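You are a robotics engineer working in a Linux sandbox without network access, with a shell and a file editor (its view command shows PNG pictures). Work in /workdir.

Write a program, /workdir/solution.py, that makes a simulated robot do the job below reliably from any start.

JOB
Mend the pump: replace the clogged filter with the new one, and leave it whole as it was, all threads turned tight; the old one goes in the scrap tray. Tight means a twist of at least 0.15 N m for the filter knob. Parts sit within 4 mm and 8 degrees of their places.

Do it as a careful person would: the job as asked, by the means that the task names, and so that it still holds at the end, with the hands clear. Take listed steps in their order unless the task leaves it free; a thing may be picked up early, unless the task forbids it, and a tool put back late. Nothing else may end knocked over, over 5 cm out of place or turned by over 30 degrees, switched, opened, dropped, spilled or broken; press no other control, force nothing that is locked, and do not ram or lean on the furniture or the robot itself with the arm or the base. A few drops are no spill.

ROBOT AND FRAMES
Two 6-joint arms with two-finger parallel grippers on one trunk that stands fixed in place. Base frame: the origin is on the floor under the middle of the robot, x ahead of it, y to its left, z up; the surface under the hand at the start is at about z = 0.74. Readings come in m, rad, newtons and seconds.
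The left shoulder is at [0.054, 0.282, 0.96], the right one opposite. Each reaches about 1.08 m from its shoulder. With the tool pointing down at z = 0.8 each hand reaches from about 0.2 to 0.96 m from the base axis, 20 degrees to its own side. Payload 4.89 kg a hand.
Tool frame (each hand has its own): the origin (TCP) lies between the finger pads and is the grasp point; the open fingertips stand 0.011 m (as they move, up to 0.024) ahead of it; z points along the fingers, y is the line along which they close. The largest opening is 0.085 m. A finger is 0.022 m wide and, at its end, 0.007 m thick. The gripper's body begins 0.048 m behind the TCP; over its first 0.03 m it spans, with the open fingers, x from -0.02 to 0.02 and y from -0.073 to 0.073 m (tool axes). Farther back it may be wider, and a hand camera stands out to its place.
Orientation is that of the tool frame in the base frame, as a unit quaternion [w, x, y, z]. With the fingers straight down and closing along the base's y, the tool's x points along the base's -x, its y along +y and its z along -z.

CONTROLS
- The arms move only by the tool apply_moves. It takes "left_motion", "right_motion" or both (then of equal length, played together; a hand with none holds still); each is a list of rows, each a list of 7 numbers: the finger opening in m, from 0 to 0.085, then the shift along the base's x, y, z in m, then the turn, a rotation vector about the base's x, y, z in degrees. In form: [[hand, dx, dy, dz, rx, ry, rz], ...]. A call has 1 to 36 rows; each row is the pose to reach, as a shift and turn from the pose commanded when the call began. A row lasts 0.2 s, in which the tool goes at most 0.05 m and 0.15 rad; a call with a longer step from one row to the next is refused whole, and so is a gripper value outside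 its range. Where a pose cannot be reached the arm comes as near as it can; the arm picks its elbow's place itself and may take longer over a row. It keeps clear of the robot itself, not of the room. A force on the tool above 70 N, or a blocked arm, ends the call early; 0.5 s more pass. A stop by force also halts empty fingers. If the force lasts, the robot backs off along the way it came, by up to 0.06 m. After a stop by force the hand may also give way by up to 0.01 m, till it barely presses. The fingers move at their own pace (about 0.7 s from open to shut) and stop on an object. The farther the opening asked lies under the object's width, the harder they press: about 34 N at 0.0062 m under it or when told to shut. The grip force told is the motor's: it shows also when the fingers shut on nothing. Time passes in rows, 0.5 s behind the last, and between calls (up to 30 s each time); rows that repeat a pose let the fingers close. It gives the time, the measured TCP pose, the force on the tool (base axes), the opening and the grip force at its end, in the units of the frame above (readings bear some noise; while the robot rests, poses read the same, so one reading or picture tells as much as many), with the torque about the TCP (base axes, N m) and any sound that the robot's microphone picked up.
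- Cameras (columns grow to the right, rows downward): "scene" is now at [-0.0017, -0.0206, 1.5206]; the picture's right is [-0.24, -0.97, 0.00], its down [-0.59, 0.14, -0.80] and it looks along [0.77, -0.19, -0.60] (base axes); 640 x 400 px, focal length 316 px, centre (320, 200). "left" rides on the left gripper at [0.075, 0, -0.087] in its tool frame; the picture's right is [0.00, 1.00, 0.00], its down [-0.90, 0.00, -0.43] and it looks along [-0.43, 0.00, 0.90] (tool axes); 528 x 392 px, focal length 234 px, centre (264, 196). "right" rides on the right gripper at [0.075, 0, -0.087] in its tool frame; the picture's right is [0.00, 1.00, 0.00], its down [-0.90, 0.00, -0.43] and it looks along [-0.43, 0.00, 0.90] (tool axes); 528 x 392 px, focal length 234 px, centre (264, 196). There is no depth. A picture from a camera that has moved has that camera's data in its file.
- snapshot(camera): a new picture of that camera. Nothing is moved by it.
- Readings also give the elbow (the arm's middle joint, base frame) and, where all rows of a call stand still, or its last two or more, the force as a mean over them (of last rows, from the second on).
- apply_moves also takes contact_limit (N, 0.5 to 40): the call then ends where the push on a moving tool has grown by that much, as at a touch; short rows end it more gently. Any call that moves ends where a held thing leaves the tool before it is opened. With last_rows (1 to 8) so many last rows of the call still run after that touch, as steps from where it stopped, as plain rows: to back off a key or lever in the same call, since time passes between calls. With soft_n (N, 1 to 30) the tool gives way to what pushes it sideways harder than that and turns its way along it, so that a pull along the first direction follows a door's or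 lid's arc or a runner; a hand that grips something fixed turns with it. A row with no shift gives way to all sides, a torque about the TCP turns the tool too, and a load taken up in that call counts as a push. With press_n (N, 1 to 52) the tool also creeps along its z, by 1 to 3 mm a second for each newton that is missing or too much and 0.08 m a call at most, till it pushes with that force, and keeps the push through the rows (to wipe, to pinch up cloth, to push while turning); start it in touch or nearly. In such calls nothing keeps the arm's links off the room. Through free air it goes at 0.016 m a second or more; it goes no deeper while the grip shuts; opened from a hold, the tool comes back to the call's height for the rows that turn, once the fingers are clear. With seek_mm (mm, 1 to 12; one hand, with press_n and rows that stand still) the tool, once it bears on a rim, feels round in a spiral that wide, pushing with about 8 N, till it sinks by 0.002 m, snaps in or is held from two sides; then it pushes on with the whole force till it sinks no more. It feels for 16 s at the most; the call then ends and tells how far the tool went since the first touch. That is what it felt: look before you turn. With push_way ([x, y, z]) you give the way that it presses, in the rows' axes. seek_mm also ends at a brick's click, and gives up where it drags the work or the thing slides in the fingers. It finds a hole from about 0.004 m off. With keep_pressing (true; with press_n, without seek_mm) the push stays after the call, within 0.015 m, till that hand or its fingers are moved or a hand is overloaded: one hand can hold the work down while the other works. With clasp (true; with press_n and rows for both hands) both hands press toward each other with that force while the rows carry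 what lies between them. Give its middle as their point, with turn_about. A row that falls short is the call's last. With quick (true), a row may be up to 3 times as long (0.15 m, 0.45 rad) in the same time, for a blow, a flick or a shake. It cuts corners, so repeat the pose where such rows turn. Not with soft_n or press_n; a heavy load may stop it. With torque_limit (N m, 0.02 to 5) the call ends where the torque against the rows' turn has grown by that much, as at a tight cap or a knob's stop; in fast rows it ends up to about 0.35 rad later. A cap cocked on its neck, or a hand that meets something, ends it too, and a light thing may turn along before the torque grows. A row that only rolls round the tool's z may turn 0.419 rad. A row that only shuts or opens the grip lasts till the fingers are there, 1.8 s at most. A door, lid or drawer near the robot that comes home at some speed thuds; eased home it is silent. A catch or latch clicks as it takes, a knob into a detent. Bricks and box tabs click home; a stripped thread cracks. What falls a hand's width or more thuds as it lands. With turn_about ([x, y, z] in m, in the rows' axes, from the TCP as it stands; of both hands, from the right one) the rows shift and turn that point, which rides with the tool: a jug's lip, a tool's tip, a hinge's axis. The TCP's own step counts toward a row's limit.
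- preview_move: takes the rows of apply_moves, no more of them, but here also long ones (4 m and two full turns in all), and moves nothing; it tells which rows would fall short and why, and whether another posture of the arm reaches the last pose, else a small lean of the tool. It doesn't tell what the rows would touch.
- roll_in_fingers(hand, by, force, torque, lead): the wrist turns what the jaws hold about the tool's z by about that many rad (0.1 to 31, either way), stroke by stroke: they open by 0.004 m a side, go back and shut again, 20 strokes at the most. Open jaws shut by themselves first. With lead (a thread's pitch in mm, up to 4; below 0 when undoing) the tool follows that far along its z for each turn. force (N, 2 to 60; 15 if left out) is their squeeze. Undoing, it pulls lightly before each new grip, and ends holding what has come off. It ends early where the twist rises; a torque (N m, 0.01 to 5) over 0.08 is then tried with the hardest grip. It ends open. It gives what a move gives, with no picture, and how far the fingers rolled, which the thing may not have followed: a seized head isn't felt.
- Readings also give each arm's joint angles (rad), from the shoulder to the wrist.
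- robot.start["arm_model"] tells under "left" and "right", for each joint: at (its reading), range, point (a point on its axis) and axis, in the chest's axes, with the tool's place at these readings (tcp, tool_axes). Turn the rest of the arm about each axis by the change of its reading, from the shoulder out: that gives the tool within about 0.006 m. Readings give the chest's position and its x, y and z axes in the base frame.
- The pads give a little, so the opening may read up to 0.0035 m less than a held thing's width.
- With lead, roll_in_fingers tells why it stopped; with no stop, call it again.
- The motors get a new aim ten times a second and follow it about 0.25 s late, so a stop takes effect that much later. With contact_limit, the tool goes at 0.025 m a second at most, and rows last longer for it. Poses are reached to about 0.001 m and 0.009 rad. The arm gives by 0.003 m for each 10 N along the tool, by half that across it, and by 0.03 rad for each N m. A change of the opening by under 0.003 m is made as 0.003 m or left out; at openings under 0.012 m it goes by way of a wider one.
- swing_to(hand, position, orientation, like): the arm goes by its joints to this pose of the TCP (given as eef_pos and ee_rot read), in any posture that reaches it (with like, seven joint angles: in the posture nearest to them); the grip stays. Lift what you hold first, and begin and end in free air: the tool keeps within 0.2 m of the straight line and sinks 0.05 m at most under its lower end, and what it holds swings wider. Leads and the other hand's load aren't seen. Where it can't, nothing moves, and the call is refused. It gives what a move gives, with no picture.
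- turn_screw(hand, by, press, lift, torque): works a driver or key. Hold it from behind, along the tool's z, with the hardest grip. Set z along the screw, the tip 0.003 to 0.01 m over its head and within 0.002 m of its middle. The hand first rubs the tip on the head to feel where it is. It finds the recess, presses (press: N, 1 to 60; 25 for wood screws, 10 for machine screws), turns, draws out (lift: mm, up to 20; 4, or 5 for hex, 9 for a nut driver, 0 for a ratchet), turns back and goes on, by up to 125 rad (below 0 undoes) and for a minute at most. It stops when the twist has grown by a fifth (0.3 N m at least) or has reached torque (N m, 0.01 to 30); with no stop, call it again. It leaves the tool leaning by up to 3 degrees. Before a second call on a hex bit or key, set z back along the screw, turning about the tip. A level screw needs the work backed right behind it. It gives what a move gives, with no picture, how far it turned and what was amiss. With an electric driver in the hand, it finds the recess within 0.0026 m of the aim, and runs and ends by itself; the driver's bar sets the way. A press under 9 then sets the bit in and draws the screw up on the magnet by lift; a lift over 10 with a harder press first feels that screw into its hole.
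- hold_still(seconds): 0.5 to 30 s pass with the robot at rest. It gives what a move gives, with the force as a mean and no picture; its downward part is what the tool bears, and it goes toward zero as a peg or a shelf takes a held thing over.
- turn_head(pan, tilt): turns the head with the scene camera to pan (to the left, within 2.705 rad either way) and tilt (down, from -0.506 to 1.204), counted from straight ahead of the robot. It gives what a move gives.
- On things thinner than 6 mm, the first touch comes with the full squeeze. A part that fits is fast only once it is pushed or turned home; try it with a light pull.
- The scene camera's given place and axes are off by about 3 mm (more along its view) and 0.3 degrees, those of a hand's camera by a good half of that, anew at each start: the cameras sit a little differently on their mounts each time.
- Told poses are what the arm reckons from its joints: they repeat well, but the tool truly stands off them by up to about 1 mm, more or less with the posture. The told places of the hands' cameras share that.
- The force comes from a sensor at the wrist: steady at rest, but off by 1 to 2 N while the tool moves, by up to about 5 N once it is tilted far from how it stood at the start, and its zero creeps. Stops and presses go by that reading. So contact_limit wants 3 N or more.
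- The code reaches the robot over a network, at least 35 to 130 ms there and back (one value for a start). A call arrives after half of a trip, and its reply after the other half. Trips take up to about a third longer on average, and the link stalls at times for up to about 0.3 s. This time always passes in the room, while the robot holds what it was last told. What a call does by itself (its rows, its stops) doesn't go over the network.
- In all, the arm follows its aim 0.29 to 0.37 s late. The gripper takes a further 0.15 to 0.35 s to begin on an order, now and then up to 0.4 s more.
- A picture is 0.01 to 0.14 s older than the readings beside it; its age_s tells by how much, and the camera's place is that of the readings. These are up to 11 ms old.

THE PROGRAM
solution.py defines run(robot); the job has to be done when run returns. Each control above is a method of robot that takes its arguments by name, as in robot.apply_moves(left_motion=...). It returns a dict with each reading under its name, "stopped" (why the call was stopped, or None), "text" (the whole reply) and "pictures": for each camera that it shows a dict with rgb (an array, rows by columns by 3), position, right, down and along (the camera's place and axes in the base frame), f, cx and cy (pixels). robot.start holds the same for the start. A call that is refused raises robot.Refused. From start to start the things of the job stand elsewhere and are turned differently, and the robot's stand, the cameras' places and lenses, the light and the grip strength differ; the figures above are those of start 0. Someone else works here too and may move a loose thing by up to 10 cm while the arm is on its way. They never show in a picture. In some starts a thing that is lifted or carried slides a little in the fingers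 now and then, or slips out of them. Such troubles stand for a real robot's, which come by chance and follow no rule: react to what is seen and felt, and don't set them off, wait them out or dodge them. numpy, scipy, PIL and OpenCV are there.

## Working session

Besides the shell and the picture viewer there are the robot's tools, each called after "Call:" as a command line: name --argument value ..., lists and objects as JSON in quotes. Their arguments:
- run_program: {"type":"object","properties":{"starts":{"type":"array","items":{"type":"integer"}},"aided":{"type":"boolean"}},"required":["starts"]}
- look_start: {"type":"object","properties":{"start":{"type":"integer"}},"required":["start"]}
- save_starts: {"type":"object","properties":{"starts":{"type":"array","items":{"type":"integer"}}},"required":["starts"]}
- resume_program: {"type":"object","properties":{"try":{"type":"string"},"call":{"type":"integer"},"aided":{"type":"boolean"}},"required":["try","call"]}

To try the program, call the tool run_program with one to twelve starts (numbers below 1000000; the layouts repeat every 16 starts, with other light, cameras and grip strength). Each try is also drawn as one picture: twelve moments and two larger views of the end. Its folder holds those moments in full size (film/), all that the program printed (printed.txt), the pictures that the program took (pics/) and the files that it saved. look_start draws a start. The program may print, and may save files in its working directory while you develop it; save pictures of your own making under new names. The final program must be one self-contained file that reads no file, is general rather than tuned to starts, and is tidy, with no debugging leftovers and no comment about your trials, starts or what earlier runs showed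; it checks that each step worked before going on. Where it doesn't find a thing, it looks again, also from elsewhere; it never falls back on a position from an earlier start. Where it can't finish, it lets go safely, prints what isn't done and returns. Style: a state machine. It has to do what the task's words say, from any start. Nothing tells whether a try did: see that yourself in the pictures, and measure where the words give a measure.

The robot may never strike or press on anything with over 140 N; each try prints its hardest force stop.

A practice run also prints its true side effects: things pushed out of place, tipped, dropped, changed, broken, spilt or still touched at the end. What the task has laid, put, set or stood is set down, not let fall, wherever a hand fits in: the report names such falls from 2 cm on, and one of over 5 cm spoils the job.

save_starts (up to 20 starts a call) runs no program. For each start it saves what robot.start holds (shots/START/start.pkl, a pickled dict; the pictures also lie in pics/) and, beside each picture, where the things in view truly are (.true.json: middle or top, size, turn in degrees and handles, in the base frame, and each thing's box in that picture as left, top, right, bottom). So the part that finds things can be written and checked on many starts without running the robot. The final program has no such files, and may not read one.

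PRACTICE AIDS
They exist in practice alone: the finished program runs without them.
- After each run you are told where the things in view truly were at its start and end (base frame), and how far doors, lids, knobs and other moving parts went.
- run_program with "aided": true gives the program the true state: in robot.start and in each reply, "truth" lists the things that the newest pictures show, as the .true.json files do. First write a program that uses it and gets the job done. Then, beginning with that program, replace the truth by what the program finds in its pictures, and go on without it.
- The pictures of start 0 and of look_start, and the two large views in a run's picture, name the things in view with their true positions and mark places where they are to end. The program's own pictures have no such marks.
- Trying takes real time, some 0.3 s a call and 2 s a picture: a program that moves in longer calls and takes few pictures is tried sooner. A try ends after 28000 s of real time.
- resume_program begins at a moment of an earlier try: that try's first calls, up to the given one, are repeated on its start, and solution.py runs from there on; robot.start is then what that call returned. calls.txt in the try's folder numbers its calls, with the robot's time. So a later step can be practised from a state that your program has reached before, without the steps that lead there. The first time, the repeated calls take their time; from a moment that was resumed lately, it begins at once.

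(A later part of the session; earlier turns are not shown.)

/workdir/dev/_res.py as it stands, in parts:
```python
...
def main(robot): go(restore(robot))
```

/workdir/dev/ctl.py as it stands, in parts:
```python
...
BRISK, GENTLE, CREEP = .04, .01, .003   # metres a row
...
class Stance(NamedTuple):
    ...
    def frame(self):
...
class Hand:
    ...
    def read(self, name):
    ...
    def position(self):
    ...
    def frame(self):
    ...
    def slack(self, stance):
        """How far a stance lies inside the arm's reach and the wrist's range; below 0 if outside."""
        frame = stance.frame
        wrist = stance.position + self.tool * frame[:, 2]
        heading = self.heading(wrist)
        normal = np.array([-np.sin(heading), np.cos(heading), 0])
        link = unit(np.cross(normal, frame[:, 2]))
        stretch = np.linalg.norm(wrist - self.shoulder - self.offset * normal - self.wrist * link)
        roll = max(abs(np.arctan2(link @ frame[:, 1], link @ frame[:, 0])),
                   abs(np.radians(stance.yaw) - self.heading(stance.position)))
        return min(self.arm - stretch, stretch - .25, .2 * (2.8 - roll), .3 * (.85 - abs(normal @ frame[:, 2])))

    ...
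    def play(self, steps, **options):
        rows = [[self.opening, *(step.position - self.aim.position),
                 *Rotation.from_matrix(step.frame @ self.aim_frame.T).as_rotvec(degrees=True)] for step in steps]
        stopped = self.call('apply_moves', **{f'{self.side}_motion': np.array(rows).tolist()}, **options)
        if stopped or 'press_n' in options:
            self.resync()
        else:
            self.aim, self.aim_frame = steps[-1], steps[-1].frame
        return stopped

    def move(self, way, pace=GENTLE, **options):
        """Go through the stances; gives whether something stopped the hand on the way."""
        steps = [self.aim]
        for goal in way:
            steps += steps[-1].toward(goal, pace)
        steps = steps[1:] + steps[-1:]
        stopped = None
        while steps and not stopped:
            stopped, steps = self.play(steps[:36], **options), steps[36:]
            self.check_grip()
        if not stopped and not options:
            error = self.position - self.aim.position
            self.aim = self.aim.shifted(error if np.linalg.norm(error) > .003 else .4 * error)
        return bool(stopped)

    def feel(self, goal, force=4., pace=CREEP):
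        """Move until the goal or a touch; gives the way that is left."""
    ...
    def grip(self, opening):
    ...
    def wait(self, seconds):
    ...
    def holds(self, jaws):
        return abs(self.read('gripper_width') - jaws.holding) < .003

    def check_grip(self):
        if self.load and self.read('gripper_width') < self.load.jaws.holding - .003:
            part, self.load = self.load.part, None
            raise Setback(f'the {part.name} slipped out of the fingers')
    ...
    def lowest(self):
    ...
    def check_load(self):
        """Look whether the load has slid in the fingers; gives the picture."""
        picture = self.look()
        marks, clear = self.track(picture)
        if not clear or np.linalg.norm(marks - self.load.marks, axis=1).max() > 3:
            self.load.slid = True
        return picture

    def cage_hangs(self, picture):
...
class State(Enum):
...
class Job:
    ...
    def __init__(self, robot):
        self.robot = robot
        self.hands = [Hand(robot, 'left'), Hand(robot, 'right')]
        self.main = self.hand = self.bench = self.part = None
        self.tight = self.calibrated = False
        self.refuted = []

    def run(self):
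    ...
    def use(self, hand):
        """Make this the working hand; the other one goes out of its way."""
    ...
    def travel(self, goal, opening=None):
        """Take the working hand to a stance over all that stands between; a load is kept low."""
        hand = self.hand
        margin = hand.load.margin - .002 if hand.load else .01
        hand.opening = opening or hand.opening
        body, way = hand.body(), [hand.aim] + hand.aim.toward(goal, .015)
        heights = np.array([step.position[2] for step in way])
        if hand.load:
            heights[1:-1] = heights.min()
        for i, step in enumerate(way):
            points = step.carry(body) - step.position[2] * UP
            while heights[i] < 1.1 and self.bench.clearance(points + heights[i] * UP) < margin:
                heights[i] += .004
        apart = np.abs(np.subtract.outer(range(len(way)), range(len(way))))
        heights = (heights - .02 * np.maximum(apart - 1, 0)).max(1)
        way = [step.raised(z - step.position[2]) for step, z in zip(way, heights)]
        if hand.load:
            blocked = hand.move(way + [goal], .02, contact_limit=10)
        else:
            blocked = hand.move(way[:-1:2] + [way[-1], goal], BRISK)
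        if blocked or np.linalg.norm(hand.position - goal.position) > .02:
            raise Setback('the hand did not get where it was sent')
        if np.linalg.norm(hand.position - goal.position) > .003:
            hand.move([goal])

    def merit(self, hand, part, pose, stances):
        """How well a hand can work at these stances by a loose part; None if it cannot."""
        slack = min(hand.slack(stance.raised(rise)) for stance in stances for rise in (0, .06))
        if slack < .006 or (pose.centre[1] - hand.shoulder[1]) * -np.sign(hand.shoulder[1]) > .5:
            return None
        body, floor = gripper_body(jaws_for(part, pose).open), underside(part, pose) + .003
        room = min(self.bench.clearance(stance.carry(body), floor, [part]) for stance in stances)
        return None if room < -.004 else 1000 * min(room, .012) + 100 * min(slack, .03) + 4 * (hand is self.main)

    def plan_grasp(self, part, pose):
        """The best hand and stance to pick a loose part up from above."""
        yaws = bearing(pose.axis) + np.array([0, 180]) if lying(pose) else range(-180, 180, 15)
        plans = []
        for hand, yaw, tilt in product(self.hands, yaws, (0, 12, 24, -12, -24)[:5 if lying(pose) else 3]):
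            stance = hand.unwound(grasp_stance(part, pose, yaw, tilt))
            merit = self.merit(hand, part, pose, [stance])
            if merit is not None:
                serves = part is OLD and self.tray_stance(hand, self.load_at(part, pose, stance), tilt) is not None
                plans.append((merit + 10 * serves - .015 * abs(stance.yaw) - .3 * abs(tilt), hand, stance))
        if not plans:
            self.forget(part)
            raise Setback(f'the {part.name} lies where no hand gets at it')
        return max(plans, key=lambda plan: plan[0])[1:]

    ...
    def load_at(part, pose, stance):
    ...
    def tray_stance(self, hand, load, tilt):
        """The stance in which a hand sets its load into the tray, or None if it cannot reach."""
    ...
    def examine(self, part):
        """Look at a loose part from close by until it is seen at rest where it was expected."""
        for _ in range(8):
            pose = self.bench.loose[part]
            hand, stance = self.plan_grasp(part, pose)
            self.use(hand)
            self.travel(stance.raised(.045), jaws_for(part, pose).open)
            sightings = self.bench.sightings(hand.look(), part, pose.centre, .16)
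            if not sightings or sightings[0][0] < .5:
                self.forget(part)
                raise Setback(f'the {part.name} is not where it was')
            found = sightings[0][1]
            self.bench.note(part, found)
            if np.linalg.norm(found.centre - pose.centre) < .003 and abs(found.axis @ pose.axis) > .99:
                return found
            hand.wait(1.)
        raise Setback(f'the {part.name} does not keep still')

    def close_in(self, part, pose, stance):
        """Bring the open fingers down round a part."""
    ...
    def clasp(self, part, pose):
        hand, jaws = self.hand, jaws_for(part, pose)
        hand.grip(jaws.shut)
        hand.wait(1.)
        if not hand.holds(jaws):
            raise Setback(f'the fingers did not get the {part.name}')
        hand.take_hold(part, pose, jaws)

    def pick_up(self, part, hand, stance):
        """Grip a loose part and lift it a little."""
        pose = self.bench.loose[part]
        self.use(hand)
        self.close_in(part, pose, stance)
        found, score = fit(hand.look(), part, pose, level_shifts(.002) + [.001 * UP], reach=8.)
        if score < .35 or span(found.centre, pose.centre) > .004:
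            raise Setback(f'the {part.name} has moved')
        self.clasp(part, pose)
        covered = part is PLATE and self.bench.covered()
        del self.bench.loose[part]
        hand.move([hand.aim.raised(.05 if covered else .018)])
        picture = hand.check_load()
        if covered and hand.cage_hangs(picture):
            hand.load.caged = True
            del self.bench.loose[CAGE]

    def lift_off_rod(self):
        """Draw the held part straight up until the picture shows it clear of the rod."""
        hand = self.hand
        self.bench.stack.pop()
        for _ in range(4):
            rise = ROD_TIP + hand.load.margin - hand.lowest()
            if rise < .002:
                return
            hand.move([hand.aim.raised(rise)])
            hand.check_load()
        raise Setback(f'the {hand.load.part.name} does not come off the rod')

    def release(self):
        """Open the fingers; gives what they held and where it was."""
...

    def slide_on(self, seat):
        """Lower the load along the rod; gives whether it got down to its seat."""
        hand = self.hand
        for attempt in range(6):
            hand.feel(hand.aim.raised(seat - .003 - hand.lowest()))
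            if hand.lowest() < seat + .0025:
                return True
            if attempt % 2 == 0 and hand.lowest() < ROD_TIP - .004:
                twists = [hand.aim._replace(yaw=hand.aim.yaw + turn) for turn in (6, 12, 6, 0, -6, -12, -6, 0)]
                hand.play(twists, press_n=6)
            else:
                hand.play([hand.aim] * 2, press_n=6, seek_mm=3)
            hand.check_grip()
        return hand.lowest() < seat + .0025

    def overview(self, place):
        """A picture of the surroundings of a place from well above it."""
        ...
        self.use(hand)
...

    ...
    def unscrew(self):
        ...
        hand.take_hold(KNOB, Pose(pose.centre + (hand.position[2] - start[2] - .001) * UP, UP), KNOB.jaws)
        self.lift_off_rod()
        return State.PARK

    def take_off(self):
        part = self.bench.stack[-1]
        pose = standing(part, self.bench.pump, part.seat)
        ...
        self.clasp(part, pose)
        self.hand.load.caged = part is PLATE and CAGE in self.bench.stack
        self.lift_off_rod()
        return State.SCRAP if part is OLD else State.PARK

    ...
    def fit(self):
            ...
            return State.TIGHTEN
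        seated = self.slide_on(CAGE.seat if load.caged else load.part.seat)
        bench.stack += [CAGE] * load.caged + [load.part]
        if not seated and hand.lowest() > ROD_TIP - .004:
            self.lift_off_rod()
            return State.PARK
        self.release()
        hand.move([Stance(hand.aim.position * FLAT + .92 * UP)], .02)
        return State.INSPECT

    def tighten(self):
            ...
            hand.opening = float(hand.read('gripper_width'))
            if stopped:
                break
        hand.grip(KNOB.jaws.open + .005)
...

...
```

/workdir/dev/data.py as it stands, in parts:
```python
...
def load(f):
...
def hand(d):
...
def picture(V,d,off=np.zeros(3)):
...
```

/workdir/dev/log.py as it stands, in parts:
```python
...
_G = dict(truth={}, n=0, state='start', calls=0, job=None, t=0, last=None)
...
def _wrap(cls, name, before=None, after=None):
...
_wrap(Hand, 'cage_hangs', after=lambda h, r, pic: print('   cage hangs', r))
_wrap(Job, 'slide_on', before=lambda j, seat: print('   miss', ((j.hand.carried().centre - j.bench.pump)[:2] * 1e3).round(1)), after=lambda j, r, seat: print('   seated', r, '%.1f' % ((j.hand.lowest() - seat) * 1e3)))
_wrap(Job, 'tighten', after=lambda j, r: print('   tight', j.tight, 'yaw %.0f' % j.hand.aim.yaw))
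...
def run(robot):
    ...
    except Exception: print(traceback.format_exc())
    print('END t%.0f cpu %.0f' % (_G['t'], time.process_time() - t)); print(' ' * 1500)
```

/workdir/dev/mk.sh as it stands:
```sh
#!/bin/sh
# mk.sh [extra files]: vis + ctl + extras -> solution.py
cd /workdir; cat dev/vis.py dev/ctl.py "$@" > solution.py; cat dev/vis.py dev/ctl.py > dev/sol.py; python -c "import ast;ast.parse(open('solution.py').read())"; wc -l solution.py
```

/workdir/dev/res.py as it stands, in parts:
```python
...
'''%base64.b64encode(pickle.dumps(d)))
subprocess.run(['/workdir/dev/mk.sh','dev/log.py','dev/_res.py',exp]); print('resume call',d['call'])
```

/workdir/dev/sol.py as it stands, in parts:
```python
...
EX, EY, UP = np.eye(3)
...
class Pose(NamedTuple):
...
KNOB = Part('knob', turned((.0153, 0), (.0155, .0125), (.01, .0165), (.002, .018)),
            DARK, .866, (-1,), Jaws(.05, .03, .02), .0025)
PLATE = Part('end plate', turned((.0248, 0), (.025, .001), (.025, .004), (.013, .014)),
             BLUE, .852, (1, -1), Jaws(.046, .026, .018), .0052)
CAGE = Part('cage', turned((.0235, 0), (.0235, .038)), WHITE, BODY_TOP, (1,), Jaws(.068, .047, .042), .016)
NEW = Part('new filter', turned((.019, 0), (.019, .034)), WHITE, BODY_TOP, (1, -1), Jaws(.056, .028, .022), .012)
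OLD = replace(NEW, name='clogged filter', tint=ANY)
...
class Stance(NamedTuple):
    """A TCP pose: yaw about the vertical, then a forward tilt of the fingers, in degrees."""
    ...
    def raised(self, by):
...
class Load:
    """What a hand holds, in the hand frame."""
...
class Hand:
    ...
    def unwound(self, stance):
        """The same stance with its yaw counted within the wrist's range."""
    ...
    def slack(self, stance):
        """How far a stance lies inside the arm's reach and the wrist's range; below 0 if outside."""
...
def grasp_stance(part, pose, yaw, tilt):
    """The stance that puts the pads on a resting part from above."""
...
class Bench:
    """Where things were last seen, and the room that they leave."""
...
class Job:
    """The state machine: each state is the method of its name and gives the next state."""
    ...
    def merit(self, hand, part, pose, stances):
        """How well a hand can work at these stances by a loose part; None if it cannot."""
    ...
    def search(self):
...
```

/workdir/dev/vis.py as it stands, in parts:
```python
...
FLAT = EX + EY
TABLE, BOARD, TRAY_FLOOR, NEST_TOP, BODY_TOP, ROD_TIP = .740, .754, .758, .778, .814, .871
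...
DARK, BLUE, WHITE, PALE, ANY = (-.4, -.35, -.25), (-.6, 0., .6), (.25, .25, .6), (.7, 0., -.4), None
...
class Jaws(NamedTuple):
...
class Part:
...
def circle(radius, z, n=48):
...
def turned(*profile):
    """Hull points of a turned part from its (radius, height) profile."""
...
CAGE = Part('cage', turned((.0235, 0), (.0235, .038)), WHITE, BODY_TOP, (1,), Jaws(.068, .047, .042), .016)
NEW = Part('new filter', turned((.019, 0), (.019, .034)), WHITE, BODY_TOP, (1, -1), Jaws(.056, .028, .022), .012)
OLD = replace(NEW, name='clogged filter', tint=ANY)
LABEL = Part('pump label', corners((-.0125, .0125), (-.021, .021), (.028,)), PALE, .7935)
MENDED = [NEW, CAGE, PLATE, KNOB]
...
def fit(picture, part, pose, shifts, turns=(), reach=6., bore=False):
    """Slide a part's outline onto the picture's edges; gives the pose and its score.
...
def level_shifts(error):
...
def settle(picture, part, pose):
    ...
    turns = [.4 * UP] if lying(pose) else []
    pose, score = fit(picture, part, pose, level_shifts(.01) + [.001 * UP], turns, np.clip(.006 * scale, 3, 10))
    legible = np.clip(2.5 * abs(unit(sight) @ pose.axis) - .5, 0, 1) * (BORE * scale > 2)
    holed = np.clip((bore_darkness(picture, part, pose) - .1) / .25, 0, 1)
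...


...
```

Call:
resume_program --try "013_start0" --call 89 --aided true

```text
start 0: the program ran to its end; ended at 781 s after 333 calls; force stops 0; side effects: none; picture: runs/017_start0/film.png
truly, at the start (base frame, m): new filter middle [0.799, 0.189, 0.771], turned 55.0 degrees; filter cage middle [0.781, -0.03, 0.833], turned -90.0 degrees; filter end plate middle [0.781, -0.03, 0.859], turned -90.0 degrees; filter knob middle [0.781, -0.03, 0.875], turned -90.0 degrees; clogged filter middle [0.781, -0.03, 0.831], turned -90.0 degrees; pump scrap top [0.801, -0.215, 0.758], turned -90.0 degrees; bath water pump middle [0.795, -0.03, 0.812], turned -90.0 degrees
truly, at the end (base frame, m): new filter middle [0.612, -0.113, 0.757], turned 67.0 degrees; filter cage middle [0.631, 0.059, 0.759], turned -89.0 degrees; filter end plate middle [0.631, 0.059, 0.785], turned -89.0 degrees; filter knob middle [0.63, -0.03, 0.749], turned -90.0 degrees; clogged filter middle [0.803, -0.217, 0.775], turned -89.0 degrees; pump scrap top [0.801, -0.215, 0.758], turned -90.0 degrees; bath water pump middle [0.795, -0.03, 0.812], turned -89.0 degrees; slate service board middle [0.781, -0.03, 0.759], turned -90.0 degrees; scrap tray middle [0.801, -0.215, 0.765], turned -90.0 degrees; pump leaflet middle [0.993, -0.088, 0.873], turned -90.0 degrees; small yellow t-shirt middle [0.899, -0.451, 0.772], its own corners (two of the hem, then the upper outer ends) [[0.82, -0.456, 0.741], [0.892, -0.447, 0.741], [0.948, -0.549, 0.741], [0.844, -0.374, 0.741]], the middle of its top edge [0.983, -0.473, 0.745], 20% lying open
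 30.3/4.6 30.3/4.5 [ 0. -0. -0.] 0 4.1
(0.04, 0.036, 0.031) 32.1/8.4 40.8/0.1 32.1/2.3 32.1/2.4 32.1/3.1 [-0.  0.  0.] 0 2.7
(0.04, 0.036, 0.031) 31.5/2.4 31.5/2.4 31.5/1.6 31.5/2.2 31.5/2.1 [-0.  0.  0.] 0 2.0
(0.04, 0.036, 0.031) 33.9/0.0 31.2/3.3 31.2/3.0 31.2/3.1 31.2/3.1 [ 0. -0. -0.] 0 3.3
(0.04, 0.036, 0.031) 30.0/5.1 30.0/4.9 30.3/4.9 30.3/5.1 30.0/4.3 [-0.  1.  0.] 0 4.8
(0.04, 0.036, 0.031) 31.5/1.6 31.5/2.2 31.5/1.6 31.5/2.5 31.5/1.7 [-0. -0. -0.] 0 1.9
(0.029,) 27.6/5.4 27.6/5.0 27.6/5.7 27.6/5.4 27.6/5.6 [-0.  1. -1.] 0 5.9
(0.029,) 28.5/6.8 28.5/6.3 28.5/6.5 28.5/6.6 28.5/7.3 [ 1. -0. -0.] 0 6.5
(0.029,) 31.5/0.1 28.5/6.4 28.8/6.9 28.8/6.7 28.8/6.8 [-0. -1.  1.] 0 6.4
(0.029,) 30.3/3.6 30.3/3.7 30.0/2.8 30.0/3.0 30.0/2.5 [0. 0. 0.] 0 2.9
(0.029,) 30.3/4.3 30.3/4.1 30.3/4.7 30.3/4.5 30.3/4.4 [ 0.  0. -0.] 0 4.3
(0.029,) 30.3/4.0 30.9/4.6 30.9/4.7 30.9/4.3 30.9/4.5 [-0.  0. -0.] 0 4.1
(0.029,) 30.3/3.8 24.9/0.0 30.0/2.6 30.0/2.8 30.0/2.1 [-0.  0.  0.] 0 2.2
END t781 cpu 2
```

```bash
cd /workdir && cat runs/017_start0/printed.txt | head -16| cut -c1-150
```

```text
PARK #89 t0 p29 new filter
(0.031,) 30.9/2.8 30.9/2.6 30.9/2.6 30.9/3.3 30.9/3.2 [-0. -0.  0.] 0 3.3
(0.031,) 30.3/4.7 30.3/5.3 30.3/5.1 30.3/4.8 30.3/4.9 [ 0. -1. -0.] 0 4.3
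(0.031,) 26.1/16.0 31.5/2.5 31.5/2.7 31.5/2.6 31.5/2.0 [ 0. -1.  0.] 0 2.6
(0.031,) 32.4/1.9 40.8/0.1 31.5/2.0 31.5/1.0 31.5/1.8 [-1.  0. -0.] 0 2.1
(0.031,) 31.5/3.1 32.1/3.9 31.5/3.2 32.1/3.3 32.1/3.3 [-0.  0.  0.] 0 3.2
(0.031,) 29.7/5.8 30.0/5.4 30.0/5.1 30.0/5.5 30.0/4.7 [-1. -0.  1.] 0 5.4
(0.031,) 30.9/3.2 30.9/2.0 30.9/2.4 30.9/2.3 30.9/2.4 [-1.  1. -0.] 0 2.1
(0.04, 0.036, 0.031) 31.2/1.9 31.5/2.5 31.2/2.2 31.2/2.2 31.5/1.9 [0. 0. 0.] 0 2.1
(0.04, 0.036, 0.031) 30.3/3.8 30.3/4.2 30.3/4.2 30.3/4.6 30.3/4.5 [ 0. -0. -0.] 0 4.1
(0.04, 0.036, 0.031) 32.1/8.4 40.8/0.1 32.1/2.3 32.1/2.4 32.1/3.1 [-0.  0.  0.] 0 2.7
(0.04, 0.036, 0.031) 31.5/2.4 31.5/2.4 31.5/1.6 31.5/2.2 31.5/2.1 [-0.  0.  0.] 0 2.0
(0.04, 0.036, 0.031) 33.9/0.0 31.2/3.3 31.2/3.0 31.2/3.1 31.2/3.1 [ 0. -0. -0.] 0 3.3
(0.04, 0.036, 0.031) 30.0/5.1 30.0/4.9 30.3/4.9 30.3/5.1 30.0/4.3 [-0.  1.  0.] 0 4.8
(0.04, 0.036, 0.031) 31.5/1.6 31.5/2.2 31.5/1.6 31.5/2.5 31.5/1.7 [-0. -0. -0.] 0 1.9
(0.029,) 27.6/5.4 27.6/5.0 27.6/5.7 27.6/5.4 27.6/5.6 [-0.  1. -1.] 0 5.9
```

```bash
cd /workdir && cat > dev/off.py <<'E'
import sys; sys.path.insert(0,'/workdir/dev')
from data import *
import sol as V, re, os
from sol import *
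np.set_printoptions(precision=4,suppress=True,linewidth=220)
P=dict(knob=KNOB,plate=PLATE,cage=CAGE,old=OLD,new=NEW)
class R:
    Refused=ValueError
def job_at(f):
    d=load(f); n=int(re.search(r'start(\d+)',f).group(1)); sp=os.path.join(os.path.dirname(f),'000_start.pkl')
    st=pickle.load(open(sp if os.path.exists(sp) else '/workdir/shots/%d/start.pkl'%(n%16),'rb'))
    r=R(); r.start=dict(d['read'],arm_model=st['arm_model']); job=Job(r)
    job.bench=b=Bench(d['pump'],d['tray']); b.stack=[P[k] for k in d['stack']]; b.loose={P[k]:Pose(*v) for k,v in d['loose'].items()}
    for h in job.hands:
        h.mount=d['mount'][h.side]
        if h.side==d['side']: job.hand=h
    job.main=max(job.hands,key=lambda h:h.slack(Stance(b.pump+.93*UP)))
    if d['load']: p=P[d['load'][0]]; job.hand.load=Load(p,Pose(*d['load'][1]),p.jaws,*d['load'][2:])
    return job,d,picture(V,d,job.hand.mount)
E
cat > /tmp/t13.py <<'E'
import sys; sys.path.insert(0,'/workdir/dev')
from off import *
job,d,pic=job_at('runs/013_start9/028_fetch.pkl'); pose=job.bench.loose[NEW]; print(pose, [h.shoulder for h in job.hands], job.main.side)
for h in job.hands:
    s=h.unwound(grasp_stance(NEW,pose,0,0)); print(h.side,h.slack(s),h.slack(s.raised(.06)),job.merit(h,NEW,pose,[s]))
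E
python /tmp/t13.py
```

```text
Pose(centre=array([0.6302, 0.1492, 0.757 ]), axis=array([0., 0., 1.])) [array([0.0599, 0.42  , 0.96  ]), array([ 0.0599, -0.42  ,  0.96  ])] right
left 0.255 0.255 15.0
right 0.12028942724721248 0.11280742884896278 None
```

```bash
cd /workdir && python - <<'E'
def sub(s,a,b):
    assert s.count(a)==1,(s.count(a),a); return s.replace(a,b)
s=open('dev/vis.py').read()
s=sub(s,'''NEW = Part('new filter', turned((.019, 0), (.019, .034)), WHITE, BODY_TOP, (1, -1), Jaws(.056, .028, .022), .012)
OLD = replace(NEW, name='clogged filter', tint=ANY)
''','''OLD = Part('clogged filter', turned((.019, 0), (.019, .034)), ANY, BODY_TOP, (1, -1), Jaws(.056, .028, .022), .012)
# Felt is soft: only a light grip leaves its bore wide enough for the rod.
NEW = replace(OLD, name='new filter', tint=WHITE, jaws=Jaws(.056, .0315, .0315))
''')
s=sub(s,'''    pose, score = fit(picture, part, pose, level_shifts(.01) + [.001 * UP], turns, np.clip(.006 * scale, 3, 10))
''','''    found, score = fit(picture, part, pose, level_shifts(.01) + [.001 * UP], turns, np.clip(.006 * scale, 3, 10))
    pose = Pose(found.centre * FLAT + pose.centre * UP, found.axis)
''')
open('dev/vis.py','w').write(s)
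s=open('dev/ctl.py').read()
s=sub(s,'''        return min(self.arm - stretch, stretch - .25, .2 * (2.8 - roll), .3 * (.85 - abs(normal @ frame[:, 2])))''',
'''        own_side = stance.position[1] * np.sign(self.shoulder[1])
        return min(self.arm - stretch, stretch - .25, own_side + .26, .2 * (2.8 - roll), .3 * (.85 - abs(normal @ frame[:, 2])))''')
s=sub(s,'''        if slack < .006 or (pose.centre[1] - hand.shoulder[1]) * -np.sign(hand.shoulder[1]) > .5:''','''        if slack < .006:''')
s=sub(s,'''100 * min(slack, .03) + 4 * (hand is self.main)
''','''100 * min(slack, .03) + 2 * (hand is self.main) - 2 * tried
''')
s=sub(s,'''        return None if room < -.004 else''','''        tried = sum(p is part and h is hand and abs(yaw - stances[0].yaw) < 25 for p, h, yaw in self.misses)
        return None if room < -.004 else''')
s=sub(s,'''                serves = part is OLD and self.tray_stance(hand, self.load_at(part, pose, stance), tilt) is not None
                plans.append((merit + 10 * serves - .015 * abs(stance.yaw) - .3 * abs(tilt), hand, stance))''','''                if part is OLD:
                    direct = self.tray_stance(hand, self.load_at(part, pose, stance), tilt) is not None
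                else:
                    direct = hand is self.main and tilt == 0
                plans.append((merit + 5 * direct - .015 * abs(stance.yaw) - .3 * abs(tilt), hand, stance))''')
s=sub(s,"        self.refuted = []\n","        self.refuted, self.misses = [], []\n")
s=sub(s,'''        self.use(hand)
        self.close_in(part, pose, stance)
''','''        self.use(hand)
        self.misses.append((part, hand, stance.yaw))
        self.close_in(part, pose, stance)
''')
s=sub(s,'''        picture = hand.check_load()
        if covered and''','''        picture = hand.check_load()
        self.misses.pop()
        if covered and''')
s=sub(s,'''        hand.grip(jaws.shut)
        hand.wait(1.)
        if not hand.holds''','''        hand.grip(jaws.shut)
        hand.wait(2.)
        if not hand.holds''')
s=sub(s,'''        return abs(self.read('gripper_width') - jaws.holding) < .003

    def check_grip(self):
        if self.load and self.read('gripper_width') < self.load.jaws.holding - .003:
''','''        return abs(self.read('gripper_width') - jaws.holding) < .003 and self.read('grip_force') > .7

    def check_grip(self, gone=False):
        if self.load and (gone or self.read('gripper_width') < self.load.jaws.holding - .004):
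''')
s=sub(s,'''steps[36:]
            self.check_grip()''','''steps[36:]
            self.check_grip('left the tool' in (stopped or ''))''')
s=sub(s,'''            self.load.slid = True
        return picture''','''            self.load.slid = True
            self.check_grip(not self.holds(self.load.jaws))
        return picture''')
s=sub(s,"        if stopped or 'press_n' in options:\n","        if stopped:\n")
a=s.index('    def slide_on('); b=s.index('    def overview(')
s=s[:a]+'''    def slide_down(self, level):
        """Lower the load along the rod, trying a little to each side where it snags; gives whether it got down."""
        hand = self.hand
        middle = hand.aim.position * FLAT
        for offset in [None, *circle(.0009, 0, 4), *circle(.0017, 0, 8)]:
            if offset is not None:
                above = hand.aim.raised(.002)
                hand.move([above, above._replace(position=middle + offset + above.position * UP)], CREEP)
            hand.feel(hand.aim.raised(level - .003 - hand.lowest()), 3.)
            if hand.lowest() < level + .002:
                return True
        return False

'''+s[b:]
s=sub(s,'''        seated = self.slide_on(CAGE.seat if load.caged else load.part.seat)
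        bench.stack += [CAGE] * load.caged + [load.part]
        if not seated and hand.lowest() > ROD_TIP - .004:
            self.lift_off_rod()
            return State.PARK
        self.release()
''','''        if load.part is NEW and self.slide_down(ROD_TIP - .015):
            hand.check_load()
        if load.slid or not self.slide_down(CAGE.seat if load.caged else load.part.seat):
            self.lift_off_rod()
            return State.PARK
        bench.stack += [CAGE] * load.caged + [load.part]
        self.release()
''')
s=sub(s,'''        hand = self.hand
        self.bench.stack.pop()
        for _ in range(4):''','''        hand = self.hand
        for _ in range(4):''')
s=sub(s,'''        self.lift_off_rod()
        return State.PARK

    def take_off(self):
        part = self.bench.stack[-1]''','''        self.bench.stack.pop()
        self.lift_off_rod()
        return State.PARK

    def take_off(self):
        part = self.bench.stack[-1]''')
s=sub(s,'''        self.hand.load.caged = part is PLATE and CAGE in self.bench.stack
''','''        self.bench.stack.pop()
        self.hand.load.caged = part is PLATE and CAGE in self.bench.stack
''')
open('dev/ctl.py','w').write(s)
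s=open('dev/log.py').read()
s=s.replace("_wrap(Job, 'slide_on'","_wrap(Job, 'slide_down'").replace("print('   miss',","print('   miss', j.hand.load.part.name,")
s=s.replace("    print('END t%.0f cpu %.0f' % (_G['t'], time.process_time() - t)); print(' ' * 1500)","    print('END t%.0f cpu %.0f' % (_G['t'], time.process_time() - t)); print(' ' * 1500)")
open('dev/log.py','w').write(s)
E
dev/mk.sh dev/log.py
```

```text
1340 solution.py
```

Call:
run_program --starts '[9,1,2,3,5,14]' --aided true

```text
start 9: the program ran to its end; ended at 611 s after 182 calls; force stops 0; side effects: none; picture: runs/018_start9/film.png
truly, at the start (base frame, m): new filter middle [0.819, 0.04, 0.771], turned 85.0 degrees; filter cage middle [0.781, -0.03, 0.833], turned -90.0 degrees; filter end plate middle [0.781, -0.03, 0.859], turned -90.0 degrees; filter knob middle [0.781, -0.03, 0.875], turned -90.0 degrees; clogged filter middle [0.781, -0.03, 0.831], turned -90.0 degrees; pump scrap top [0.801, -0.215, 0.758], turned -90.0 degrees; bath water pump middle [0.795, -0.03, 0.812], turned -90.0 degrees
truly, at the end (base frame, m): new filter middle [0.78, -0.03, 0.831], turned -171.0 degrees; filter cage middle [0.781, -0.03, 0.833], turned -92.0 degrees; filter end plate middle [0.781, -0.031, 0.859], turned -89.0 degrees; filter knob middle [0.781, -0.03, 0.875], turned -97.0 degrees; clogged filter middle [0.804, -0.216, 0.775], turned -89.0 degrees; pump scrap top [0.801, -0.215, 0.758], turned -90.0 degrees
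eated True -0.0
inspect p46 ['new', 'cage', 'plate'] [ 0.7802 -0.0309] err [-0.8 -0.9  0. ] tilt 0
FETCH #151 t443 p46 
   sight p47 knob 0.87 [ 0.63  -0.03   0.749] [0. 0. 1.] err [-0.7 -0.4  0. ] tilt 0 next 0.52
   hold knob right yaw 0 tilt 0 0.0301 36.0 [  0.8405  -0.0242 -16.498 ] err [ 0.  -0.7  0. ] tilt 0
   load p50 shift 0.3   err [-0.1 -0.8 -0.2] tilt 0
FIT #161 t457 p50 knob
   load p51 shift 0.4   err [-0.1  0.   0.3] tilt 0
   #166 t471 apply  the force on the tool changed by as much as was  [0.7797, -0.0304, 0.8954] [0.8, -1.1, 0.3]
TIGHTEN #166 t471 p51 
   #168 t587 roll_  the twist at the wrist rose to the torque asked  [0.7802, -0.0297, 0.8931] [-0.3, -0.2, -0.4]
   tight True yaw -3
inspect p52 ['new', 'cage', 'plate', 'knob'] [ 0.7803 -0.0308] err [-0.7 -0.8  0. ] tilt 0
FINISH #179 t604 p52 
   sight p53 old 0.95 [ 0.803 -0.217  0.775] [0. 0. 1.] err [-0.8 -0.7  0. ] tilt 0 next 0.60
The pump is mended and the clogged filter is in the scrap tray.
END t611 cpu 7

start 1: the program ran to its end; ended at 569 s after 165 calls; force stops 0; side effects: none; picture: runs/018_start1/film.png
truly, at the start (base frame, m): new filter middle [0.816, 0.189, 0.771], turned -90.0 degrees; filter cage middle [0.781, -0.03, 0.833], turned -90.0 degrees; filter end plate middle [0.781, -0.03, 0.859], turned -90.0 degrees; filter knob middle [0.781, -0.03, 0.875], turned -90.0 degrees; clogged filter middle [0.781, -0.03, 0.831], turned -90.0 degrees; pump scrap top [0.801, -0.215, 0.758], turned -90.0 degrees; scrap tray middle [0.801, -0.215, 0.765], turned -90.0 degrees; bath water pump middle [0.795, -0.03, 0.812], turned -90.0 degrees; small yellow t-shirt middle [0.899, -0.451, 0.772], its own corners (two of the hem, then the upper outer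 ends) [[0.82, -0.456, 0.741], [0.892, -0.447, 0.741], [0.948, -0.549, 0.741], [0.844, -0.374, 0.741]], the middle of its top edge [0.983, -0.473, 0.745], 20% lying open; slate service board middle [0.781, -0.03, 0.759], turned -90.0 degrees
truly, at the end (base frame, m): new filter middle [0.78, -0.03, 0.831], turned -92.0 degrees; filter cage middle [0.781, -0.03, 0.833], turned -91.0 degrees; filter end plate middle [0.782, -0.03, 0.859], turned -92.0 degrees; filter knob middle [0.781, -0.03, 0.875], turned -101.0 degrees; clogged filter middle [0.805, -0.215, 0.775], turned -90.0 degrees; pump scrap top [0.801, -0.215, 0.758], turned -90.0 degrees
-0.4, 0.2]
   seated True -0.0
inspect p38 ['new', 'cage', 'plate'] [ 0.7801 -0.0294] err [0.1 0.6 0. ] tilt 0
FETCH #134 t400 p38 
   sight p39 knob 0.89 [ 0.63  -0.029  0.749] [0. 0. 1.] err [0.  0.7 0. ] tilt 0 next 0.53
   hold knob right yaw 0 tilt 0 0.0299 35.9 [  0.364    0.2718 -16.098 ] err [0.4 0.7 0. ] tilt 0
   load p42 shift 0.3   err [ 0.2  0.8 -0.1] tilt 0
FIT #144 t414 p42 knob
   load p43 shift 1.3   err [0.8 0.1 0. ] tilt 0
   #149 t428 apply  the force on the tool changed by as much as was  [0.7801, -0.0298, 0.895] [0.6, -1.0, 0.7]
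TIGHTEN #149 t428 p43 
   #151 t546 roll_  the twist at the wrist rose to the torque asked  [0.7816, -0.0296, 0.892] [0.1, -0.6, -0.6]
   tight True yaw -3
inspect p44 ['new', 'cage', 'plate', 'knob'] [ 0.7808 -0.0294] err [-0.2  0.6  0. ] tilt 0
FINISH #162 t562 p44 
   sight p45 old 0.96 [ 0.805 -0.214  0.775] [0. 0. 1.] err [-0.1  0.9  0. ] tilt 0 next 0.64
The pump is mended and the clogged filter is in the scrap tray.
END t569 cpu 7

start 2: the program ran to its end; ended at 590 s after 168 calls; force stops 0; side effects: none; picture: runs/018_start2/film.png
truly, at the start (base frame, m): new filter middle [0.784, 0.14, 0.771], turned -61.0 degrees; filter cage middle [0.731, -0.03, 0.833], turned -90.0 degrees; filter end plate middle [0.731, -0.03, 0.859], turned -90.0 degrees; filter knob middle [0.731, -0.03, 0.875], turned -90.0 degrees; clogged filter middle [0.731, -0.03, 0.831], turned -90.0 degrees; pump scrap top [0.751, -0.215, 0.758], turned -90.0 degrees; scrap tray middle [0.751, -0.215, 0.765], turned -90.0 degrees; bath water pump middle [0.745, -0.03, 0.812], turned -90.0 degrees; slate service board middle [0.731, -0.03, 0.759], turned -90.0 degrees
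truly, at the end (base frame, m): new filter middle [0.73, -0.03, 0.831], turned -38.0 degrees; filter cage middle [0.731, -0.03, 0.833], turned -92.0 degrees; filter end plate middle [0.732, -0.03, 0.859], turned -92.0 degrees; filter knob middle [0.731, -0.03, 0.875], turned -96.0 degrees; clogged filter middle [0.756, -0.215, 0.775], turned -90.0 degrees; pump scrap top [0.751, -0.215, 0.758], turned -90.0 degrees
0.1]
   seated True 0.3
inspect p44 ['new', 'cage', 'plate'] [ 0.7313 -0.0306] err [0.3 0.4 0. ] tilt 0
FETCH #137 t419 p44 
   sight p45 knob 0.91 [ 0.583 -0.03   0.749] [0. 0. 1.] err [ 0.5 -0.6  0. ] tilt 0 next 0.53
   hold knob right yaw 0 tilt 0 0.0301 29.1 [  0.1763  -0.0143 -16.7005] err [ 0.7  0.1 -0. ] tilt 0
   load p48 shift 0.3   err [1.  0.2 0.3] tilt 0
FIT #147 t433 p48 knob
   load p49 shift 0.6   err [ 0.4 -0.3 -0. ] tilt 0
   #152 t448 apply  the force on the tool changed by as much as was  [0.7311, -0.0302, 0.8957] [-0.2, 0.9, 0.1]
TIGHTEN #152 t448 p49 
   #154 t566 roll_  the twist at the wrist rose to the torque asked  [0.7309, -0.0298, 0.8928] [0.1, 0.9, -0.5]
   tight True yaw -3
inspect p50 ['new', 'cage', 'plate', 'knob'] [ 0.7313 -0.0301] err [ 0.3 -0.1  0. ] tilt 0
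FINISH #165 t584 p50 
   sight p51 old 0.95 [ 0.756 -0.215  0.775] [0. 0. 1.] err [-0.1  0.2  0. ] tilt 0 next 0.59
The pump is mended and the clogged filter is in the scrap tray.
END t590 cpu 9

start 3: the program ran to its end; ended at 557 s after 155 calls; force stops 0; side effects: none; picture: runs/018_start3/film.png
truly, at the start (base frame, m): new filter middle [0.896, 0.093, 0.771], turned 16.0 degrees; filter cage middle [0.831, -0.03, 0.833], turned -90.0 degrees; filter end plate middle [0.831, -0.03, 0.859], turned -90.0 degrees; filter knob middle [0.831, -0.03, 0.875], turned -90.0 degrees; pump scrap top [0.851, -0.215, 0.758], turned -90.0 degrees; scrap tray middle [0.851, -0.215, 0.765], turned -90.0 degrees
truly, at the end (base frame, m): new filter middle [0.832, -0.03, 0.831], turned 19.0 degrees; filter cage middle [0.832, -0.03, 0.833], turned -89.0 degrees; filter end plate middle [0.831, -0.03, 0.859], turned -88.0 degrees; filter knob middle [0.831, -0.03, 0.875], turned -100.0 degrees; clogged filter middle [0.855, -0.218, 0.775], turned -89.0 degrees; pump scrap top [0.851, -0.215, 0.758], turned -90.0 degrees
, 0.1, 1.4]
   seated True 0.0
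inspect p39 ['new', 'cage', 'plate'] [ 0.8305 -0.0296] err [-0.5  0.4  0. ] tilt 0
FETCH #123 t389 p39 
   sight p40 knob 0.87 [ 0.681 -0.03   0.749] [0. 0. 1.] err [-0.4  0.5  0. ] tilt 0 next 0.52
   hold knob right yaw 0 tilt 0 0.03 33.9 [  0.6553   0.6693 -16.7995] err [ 0.5  0.3 -0. ] tilt 0
   load p43 shift 0.2   err [0.3 0.1 0.6] tilt 0
FIT #133 t403 p43 knob
   load p44 shift 0.4   err [1.  0.6 0.1] tilt 0
   #138 t417 apply  the force on the tool changed by as much as was  [0.8299, -0.03, 0.8958] [0.9, 0.0, 1.5]
TIGHTEN #138 t417 p44 
   #140 t532 roll_  the twist at the wrist rose to the torque asked  [0.831, -0.0305, 0.8923] [1.0, 0.5, 0.2]
   tight True yaw -6
inspect p45 ['new', 'cage', 'plate', 'knob'] [ 0.8307 -0.0297] err [-0.3  0.3  0. ] tilt 0
FINISH #152 t550 p45 
   sight p46 old 0.98 [ 0.854 -0.218  0.775] [0. 0. 1.] err [-1.2 -0.3  0. ] tilt 0 next 0.63
The pump is mended and the clogged filter is in the scrap tray.
END t557 cpu 7

start 5: the program ran to its end; ended at 492 s after 131 calls; force stops 0; side effects: none; picture: runs/018_start5/film.png
truly, at the start (base frame, m): new filter middle [0.805, -0.094, 0.771], turned 103.0 degrees; filter cage middle [0.731, -0.03, 0.833], turned -90.0 degrees; filter end plate middle [0.731, -0.03, 0.859], turned -90.0 degrees; filter knob middle [0.731, -0.03, 0.875], turned -90.0 degrees; clogged filter middle [0.731, -0.03, 0.831], turned -90.0 degrees; pump scrap top [0.751, -0.215, 0.758], turned -90.0 degrees; bath water pump middle [0.745, -0.03, 0.812], turned -90.0 degrees; small yellow t-shirt middle [0.849, -0.451, 0.772], its own corners (two of the hem, then the upper outer ends) [[0.77, -0.455, 0.741], [0.842, -0.447, 0.741], [0.898, -0.549, 0.741], [0.794, -0.374,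 0.741]], the middle of its top edge [0.933, -0.473, 0.745], 20% lying open; slate service board middle [0.731, -0.03, 0.759], turned -90.0 degrees; scrap tray middle [0.751, -0.215, 0.765], turned -90.0 degrees
truly, at the end (base frame, m): new filter middle [0.73, -0.03, 0.831], turned -170.0 degrees; filter cage middle [0.73, -0.03, 0.833], turned -92.0 degrees; filter end plate middle [0.731, -0.03, 0.859], turned -90.0 degrees; filter knob middle [0.731, -0.03, 0.875], turned -100.0 degrees; clogged filter middle [0.754, -0.217, 0.775], turned -89.0 degrees; pump scrap top [0.751, -0.215, 0.758], turned -90.0 degrees
0.9]
   seated True -0.4
inspect p32 ['new', 'cage', 'plate'] [ 0.7309 -0.0297] err [-0.1  0.3  0. ] tilt 0
FETCH #99 t324 p32 
   sight p33 knob 0.88 [ 0.581 -0.03   0.749] [0. 0. 1.] err [0.4 0.4 0. ] tilt 0 next 0.52
   hold knob right yaw 0 tilt 0 0.03 33.3 [  0.4469   0.2546 -16.601 ] err [ 0.7 -0.3  0. ] tilt 0
   load p36 shift 0.2   err [ 0.6 -0.4 -0.4] tilt 0
FIT #109 t338 p36 knob
   load p37 shift 0.7   err [ 1.  -0.1  0.1] tilt 0
   #114 t352 apply  the force on the tool changed by as much as was  [0.7296, -0.03, 0.8956] [0.3, 0.8, 0.3]
TIGHTEN #114 t352 p37 
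   #116 t467 roll_  the twist at the wrist rose to the torque asked  [0.7305, -0.0299, 0.8919] [-0.4, -0.1, -0.1]
   tight True yaw -6
inspect p38 ['new', 'cage', 'plate', 'knob'] [ 0.731  -0.0297] err [-0.   0.3  0. ] tilt 0
FINISH #128 t485 p38 
   sight p39 old 0.95 [ 0.754 -0.217  0.775] [0. 0. 1.] err [-0.   0.3  0. ] tilt 0 next 0.57
The pump is mended and the clogged filter is in the scrap tray.
END t492 cpu 6

start 14: the program ran to its end; ended at 366 s after 182 calls; force stops 0; side effects: pump body was pushed out of place; picture: runs/018_start14/film.png
truly, at the start (base frame, m): new filter middle [0.874, -0.121, 0.771], turned 125.0 degrees; filter cage middle [0.831, -0.03, 0.833], turned -90.0 degrees; filter end plate middle [0.831, -0.03, 0.859], turned -90.0 degrees; filter knob middle [0.831, -0.03, 0.875], turned -90.0 degrees; clogged filter middle [0.831, -0.03, 0.831], turned -90.0 degrees; pump scrap top [0.851, -0.215, 0.758], turned -90.0 degrees
truly, at the end (base frame, m): new filter middle [0.874, -0.121, 0.771], turned 125.0 degrees; filter cage middle [0.671, -0.029, 0.819], turned 104.0 degrees; filter end plate middle [0.671, -0.029, 0.845], turned 105.0 degrees; filter knob middle [0.672, -0.029, 0.862], turned 89.0 degrees; clogged filter middle [0.672, -0.029, 0.817], turned 107.0 degrees; pump scrap top [0.851, -0.215, 0.758], turned -90.0 degrees
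t344 p11 knob
PARK #173 t345 p11 knob
   #174 t347 apply  the force on the tool changed by as much as was  [0.6805, -0.029, 0.8802] [-0.7, -0.1, -1.4]
Setback: the hand did not get where it was sent
RECOVER #174 t347 p11 knob
PARK #175 t349 p11 knob
   #176 t351 apply  the force on the tool changed by as much as was  [0.6809, -0.0286, 0.8801] [-0.3, 0.0, -1.1]
Setback: the hand did not get where it was sent
RECOVER #176 t351 p11 knob
PARK #177 t353 p11 knob
   #178 t355 apply  the force on the tool changed by as much as was  [0.681, -0.0289, 0.8802] [0.3, -0.2, -1.7]
Setback: the hand did not get where it was sent
RECOVER #178 t355 p11 knob
Giving up: too many setbacks, the last: the hand did not get where it was sent. Not done: scrapping the clogged filter, fitting the new filter, fitting the cage, fitting the end plate, fitting the knob, tightening the knob.
   #180 t358 apply  the force on the tool changed by as much as was  [0.6805, -0.0295, 0.88] [-0.1, 0.0, -2.5]
END t366 cpu 3
```

```bash
cd /workdir && head -40 runs/018_start14/printed.txt | cut -c1-170; grep -v "force on the tool changed" runs/018_start{9,1,2,3,5}/printed.txt | grep -E "Setback|SLID|unclear|seated|miss|SEARCH|STAND|hold new" | cut -c6-150
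```

```text
FIND_PUMP #0 t0 p0 
CALIBRATE #3 t4 p1 
   main right mount [ 2.4215  0.973  -0.0094]
inspect p7 ['old', 'cage', 'plate', 'knob'] [ 0.831  -0.0292] err [0.  0.8 0. ] tilt 0
SEARCH #15 t26 p7 new filter
   sight p8 new 0.87 [ 0.875 -0.121  0.771] [0. 0. 1.] err [0.9 0.3 0. ] tilt 0 next 0.49
inspect p9 ['old', 'cage', 'plate', 'knob'] [ 0.8313 -0.0297] err [0.3 0.3 0. ] tilt 0
UNSCREW #19 t31 p9 
   #22 t59 roll_  it has come off its thread and is still held [0.831, -0.0296, 0.8961] [-0.4, 0.2, -2.9]
   hold knob right yaw 170 tilt 0 0.03 46.0 [  0.5265  -0.7891 -17.1971] err [-0.5  1.2 -1.1] tilt 0
   load p11 shift 0.1   err [-0.1  1.1 -1.3] tilt 0
PARK #25 t60 p11 knob
   #26 t63 apply  the force on the tool changed by as much as was  [0.8085, -0.0278, 0.9096] [-2.0, -0.6, 1.1]
Setback: the hand did not get where it was sent
RECOVER #26 t63 p11 knob
PARK #27 t64 p11 knob
   #28 t68 apply  the force on the tool changed by as much as was  [0.753, -0.0275, 0.9133] [-1.0, -0.1, -2.2]
Setback: the hand did not get where it was sent
RECOVER #28 t68 p11 knob
PARK #29 t70 p11 knob
   #30 t73 apply  the force on the tool changed by as much as was  [0.7352, -0.0288, 0.8964] [-0.5, -0.5, -1.7]
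Setback: the hand did not get where it was sent
RECOVER #30 t73 p11 knob
PARK #31 t74 p11 knob
   #32 t77 apply  the force on the tool changed by as much as was  [0.7244, -0.0278, 0.8963] [0.2, -0.3, -1.8]
Setback: the hand did not get where it was sent
RECOVER #32 t77 p11 knob
PARK #33 t78 p11 knob
   #34 t81 apply  the force on the tool changed by as much as was  [0.7149, -0.0282, 0.8963] [-0.9, 0.4, -1.5]
Setback: the hand did not get where it was sent
RECOVER #34 t81 p11 knob
PARK #35 t82 p11 knob
   #36 t85 apply  the force on the tool changed by as much as was  [0.7044, -0.0277, 0.8822] [-0.5, 0.7, -1.3]
Setback: the hand did not get where it was sent
RECOVER #36 t85 p11 knob
PARK #37 t86 p11 knob
   #38 t89 apply  the force on the tool changed by as much as was  [0.6991, -0.0285, 0.8822] [-0.4, 0.3, -1.3]
Setback: the hand did not get where it was sent
RECOVER #38 t89 p11 knob
PARK #39 t90 p11 knob
018_start9/printed.txt:SEARCH #15 t26 p7 new filter
018_start9/printed.txt:   hold new left yaw -105 tilt 12 0.0319 3.0 [ -1.05    -0.1859 -20.1189] err [-0.7  0.2  0. ] tilt 0
018_start9/printed.txt:   hold new right yaw 0 tilt 0 0.0319 2.8 [ -0.8758   0.0023 -18.6973] err [-0.8 -0.2 -0. ] tilt 0
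018_start9/printed.txt:   miss new filter [-0.2 -0.9]
018_start9/printed.txt:   seated True -2.4
018_start9/printed.txt:   miss new filter [0.9 0.1]
018_start9/printed.txt:   seated True -0.7
018_start9/printed.txt:   miss cage [-0.1 -0.2]
018_start9/printed.txt:   seated True -0.0
018_start9/printed.txt:   miss end plate [ 0.2 -0.3]
018_start9/printed.txt:   seated True -0.0
018_start1/printed.txt:SEARCH #15 t26 p7 new filter
018_start1/printed.txt:   hold new left yaw 0 tilt 0 0.0325 3.7 [ -2.358    0.3929 -18.6946] err [-2.4  0.4  0. ] tilt 0
018_start1/printed.txt:   hold new right yaw 0 tilt 0 0.0325 2.9 [ -0.5154   0.413  -18.5985] err [-0.3  0.6 -0. ] tilt 0
018_start1/printed.txt:   miss new filter [-0.2  0.6]
018_start1/printed.txt:   seated True -2.8
018_start1/printed.txt:   miss new filter [-0.5 -0.7]
018_start1/printed.txt:   seated True -0.7
018_start1/printed.txt:   miss end plate [0.3 0.8]
018_start1/printed.txt:   seated True -0.0
018_start2/printed.txt:SEARCH #15 t26 p7 new filter
018_start2/printed.txt:   hold new left yaw 0 tilt 0 0.0323 1.8 [  0.0599   0.3705 -18.3995] err [ 1.2  0.8 -0. ] tilt 0
018_start2/printed.txt:   hold new right yaw 0 tilt 0 0.0307 3.6 [ -0.9791   0.1209 -18.8001] err [ 0.2  0.6 -0. ] tilt 0
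018_start2/printed.txt:Setback: the new filter slipped out of the fingers
018_start2/printed.txt:SEARCH #91 t331 p28 new filter
018_start2/printed.txt:   hold new right yaw -30 tilt 0 0.0326 4.2 [ -0.8881  -0.0018 -19.0979] err [-0.   0.8  0. ] tilt 0
018_start2/printed.txt:   miss new filter [ 0.3 -0.1]
018_start2/printed.txt:   seated True -3.0
018_start2/printed.txt:   miss new filter [0.2 0.3]
018_start2/printed.txt:   seated True -0.5
018_start2/printed.txt:   miss end plate [-0.1  0.4]
018_start2/printed.txt:   seated True 0.3
018_start3/printed.txt:SEARCH #15 t26 p7 new filter
018_start3/printed.txt:   hold new left yaw 0 tilt 0 0.0323 2.5 [ -0.7611   2.2434 -18.1   ] err [0.5 2.1 0. ] tilt 0
018_start3/printed.txt:   hold new right yaw 0 tilt 0 0.0321 2.1 [ -0.4675   0.5913 -18.1969] err [ 0.3  1.2 -0. ] tilt 0
018_start3/printed.txt:   miss new filter [0.  0.2]
018_start3/printed.txt:   seated True -3.0
018_start3/printed.txt:   miss new filter [0.2 0. ]
018_start3/printed.txt:   seated True -0.7
018_start3/printed.txt:   miss end plate [-0.2 -0.1]
018_start3/printed.txt:   seated True 0.0
018_start5/printed.txt:SEARCH #15 t26 p7 new filter
018_start5/printed.txt:   hold new right yaw -90 tilt 0 0.0324 3.4 [ -0.5975   0.2493 -18.099 ] err [-0.   0.8  0. ] tilt 0
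018_start5/printed.txt:   miss new filter [0.1 0.7]
018_start5/printed.txt:   seated True -2.8
018_start5/printed.txt:   miss new filter [-0.4  0.3]
018_start5/printed.txt:   seated True -0.4
018_start5/printed.txt:   miss end plate [-0.5  0.1]
018_start5/printed.txt:   seated True -0.4
```

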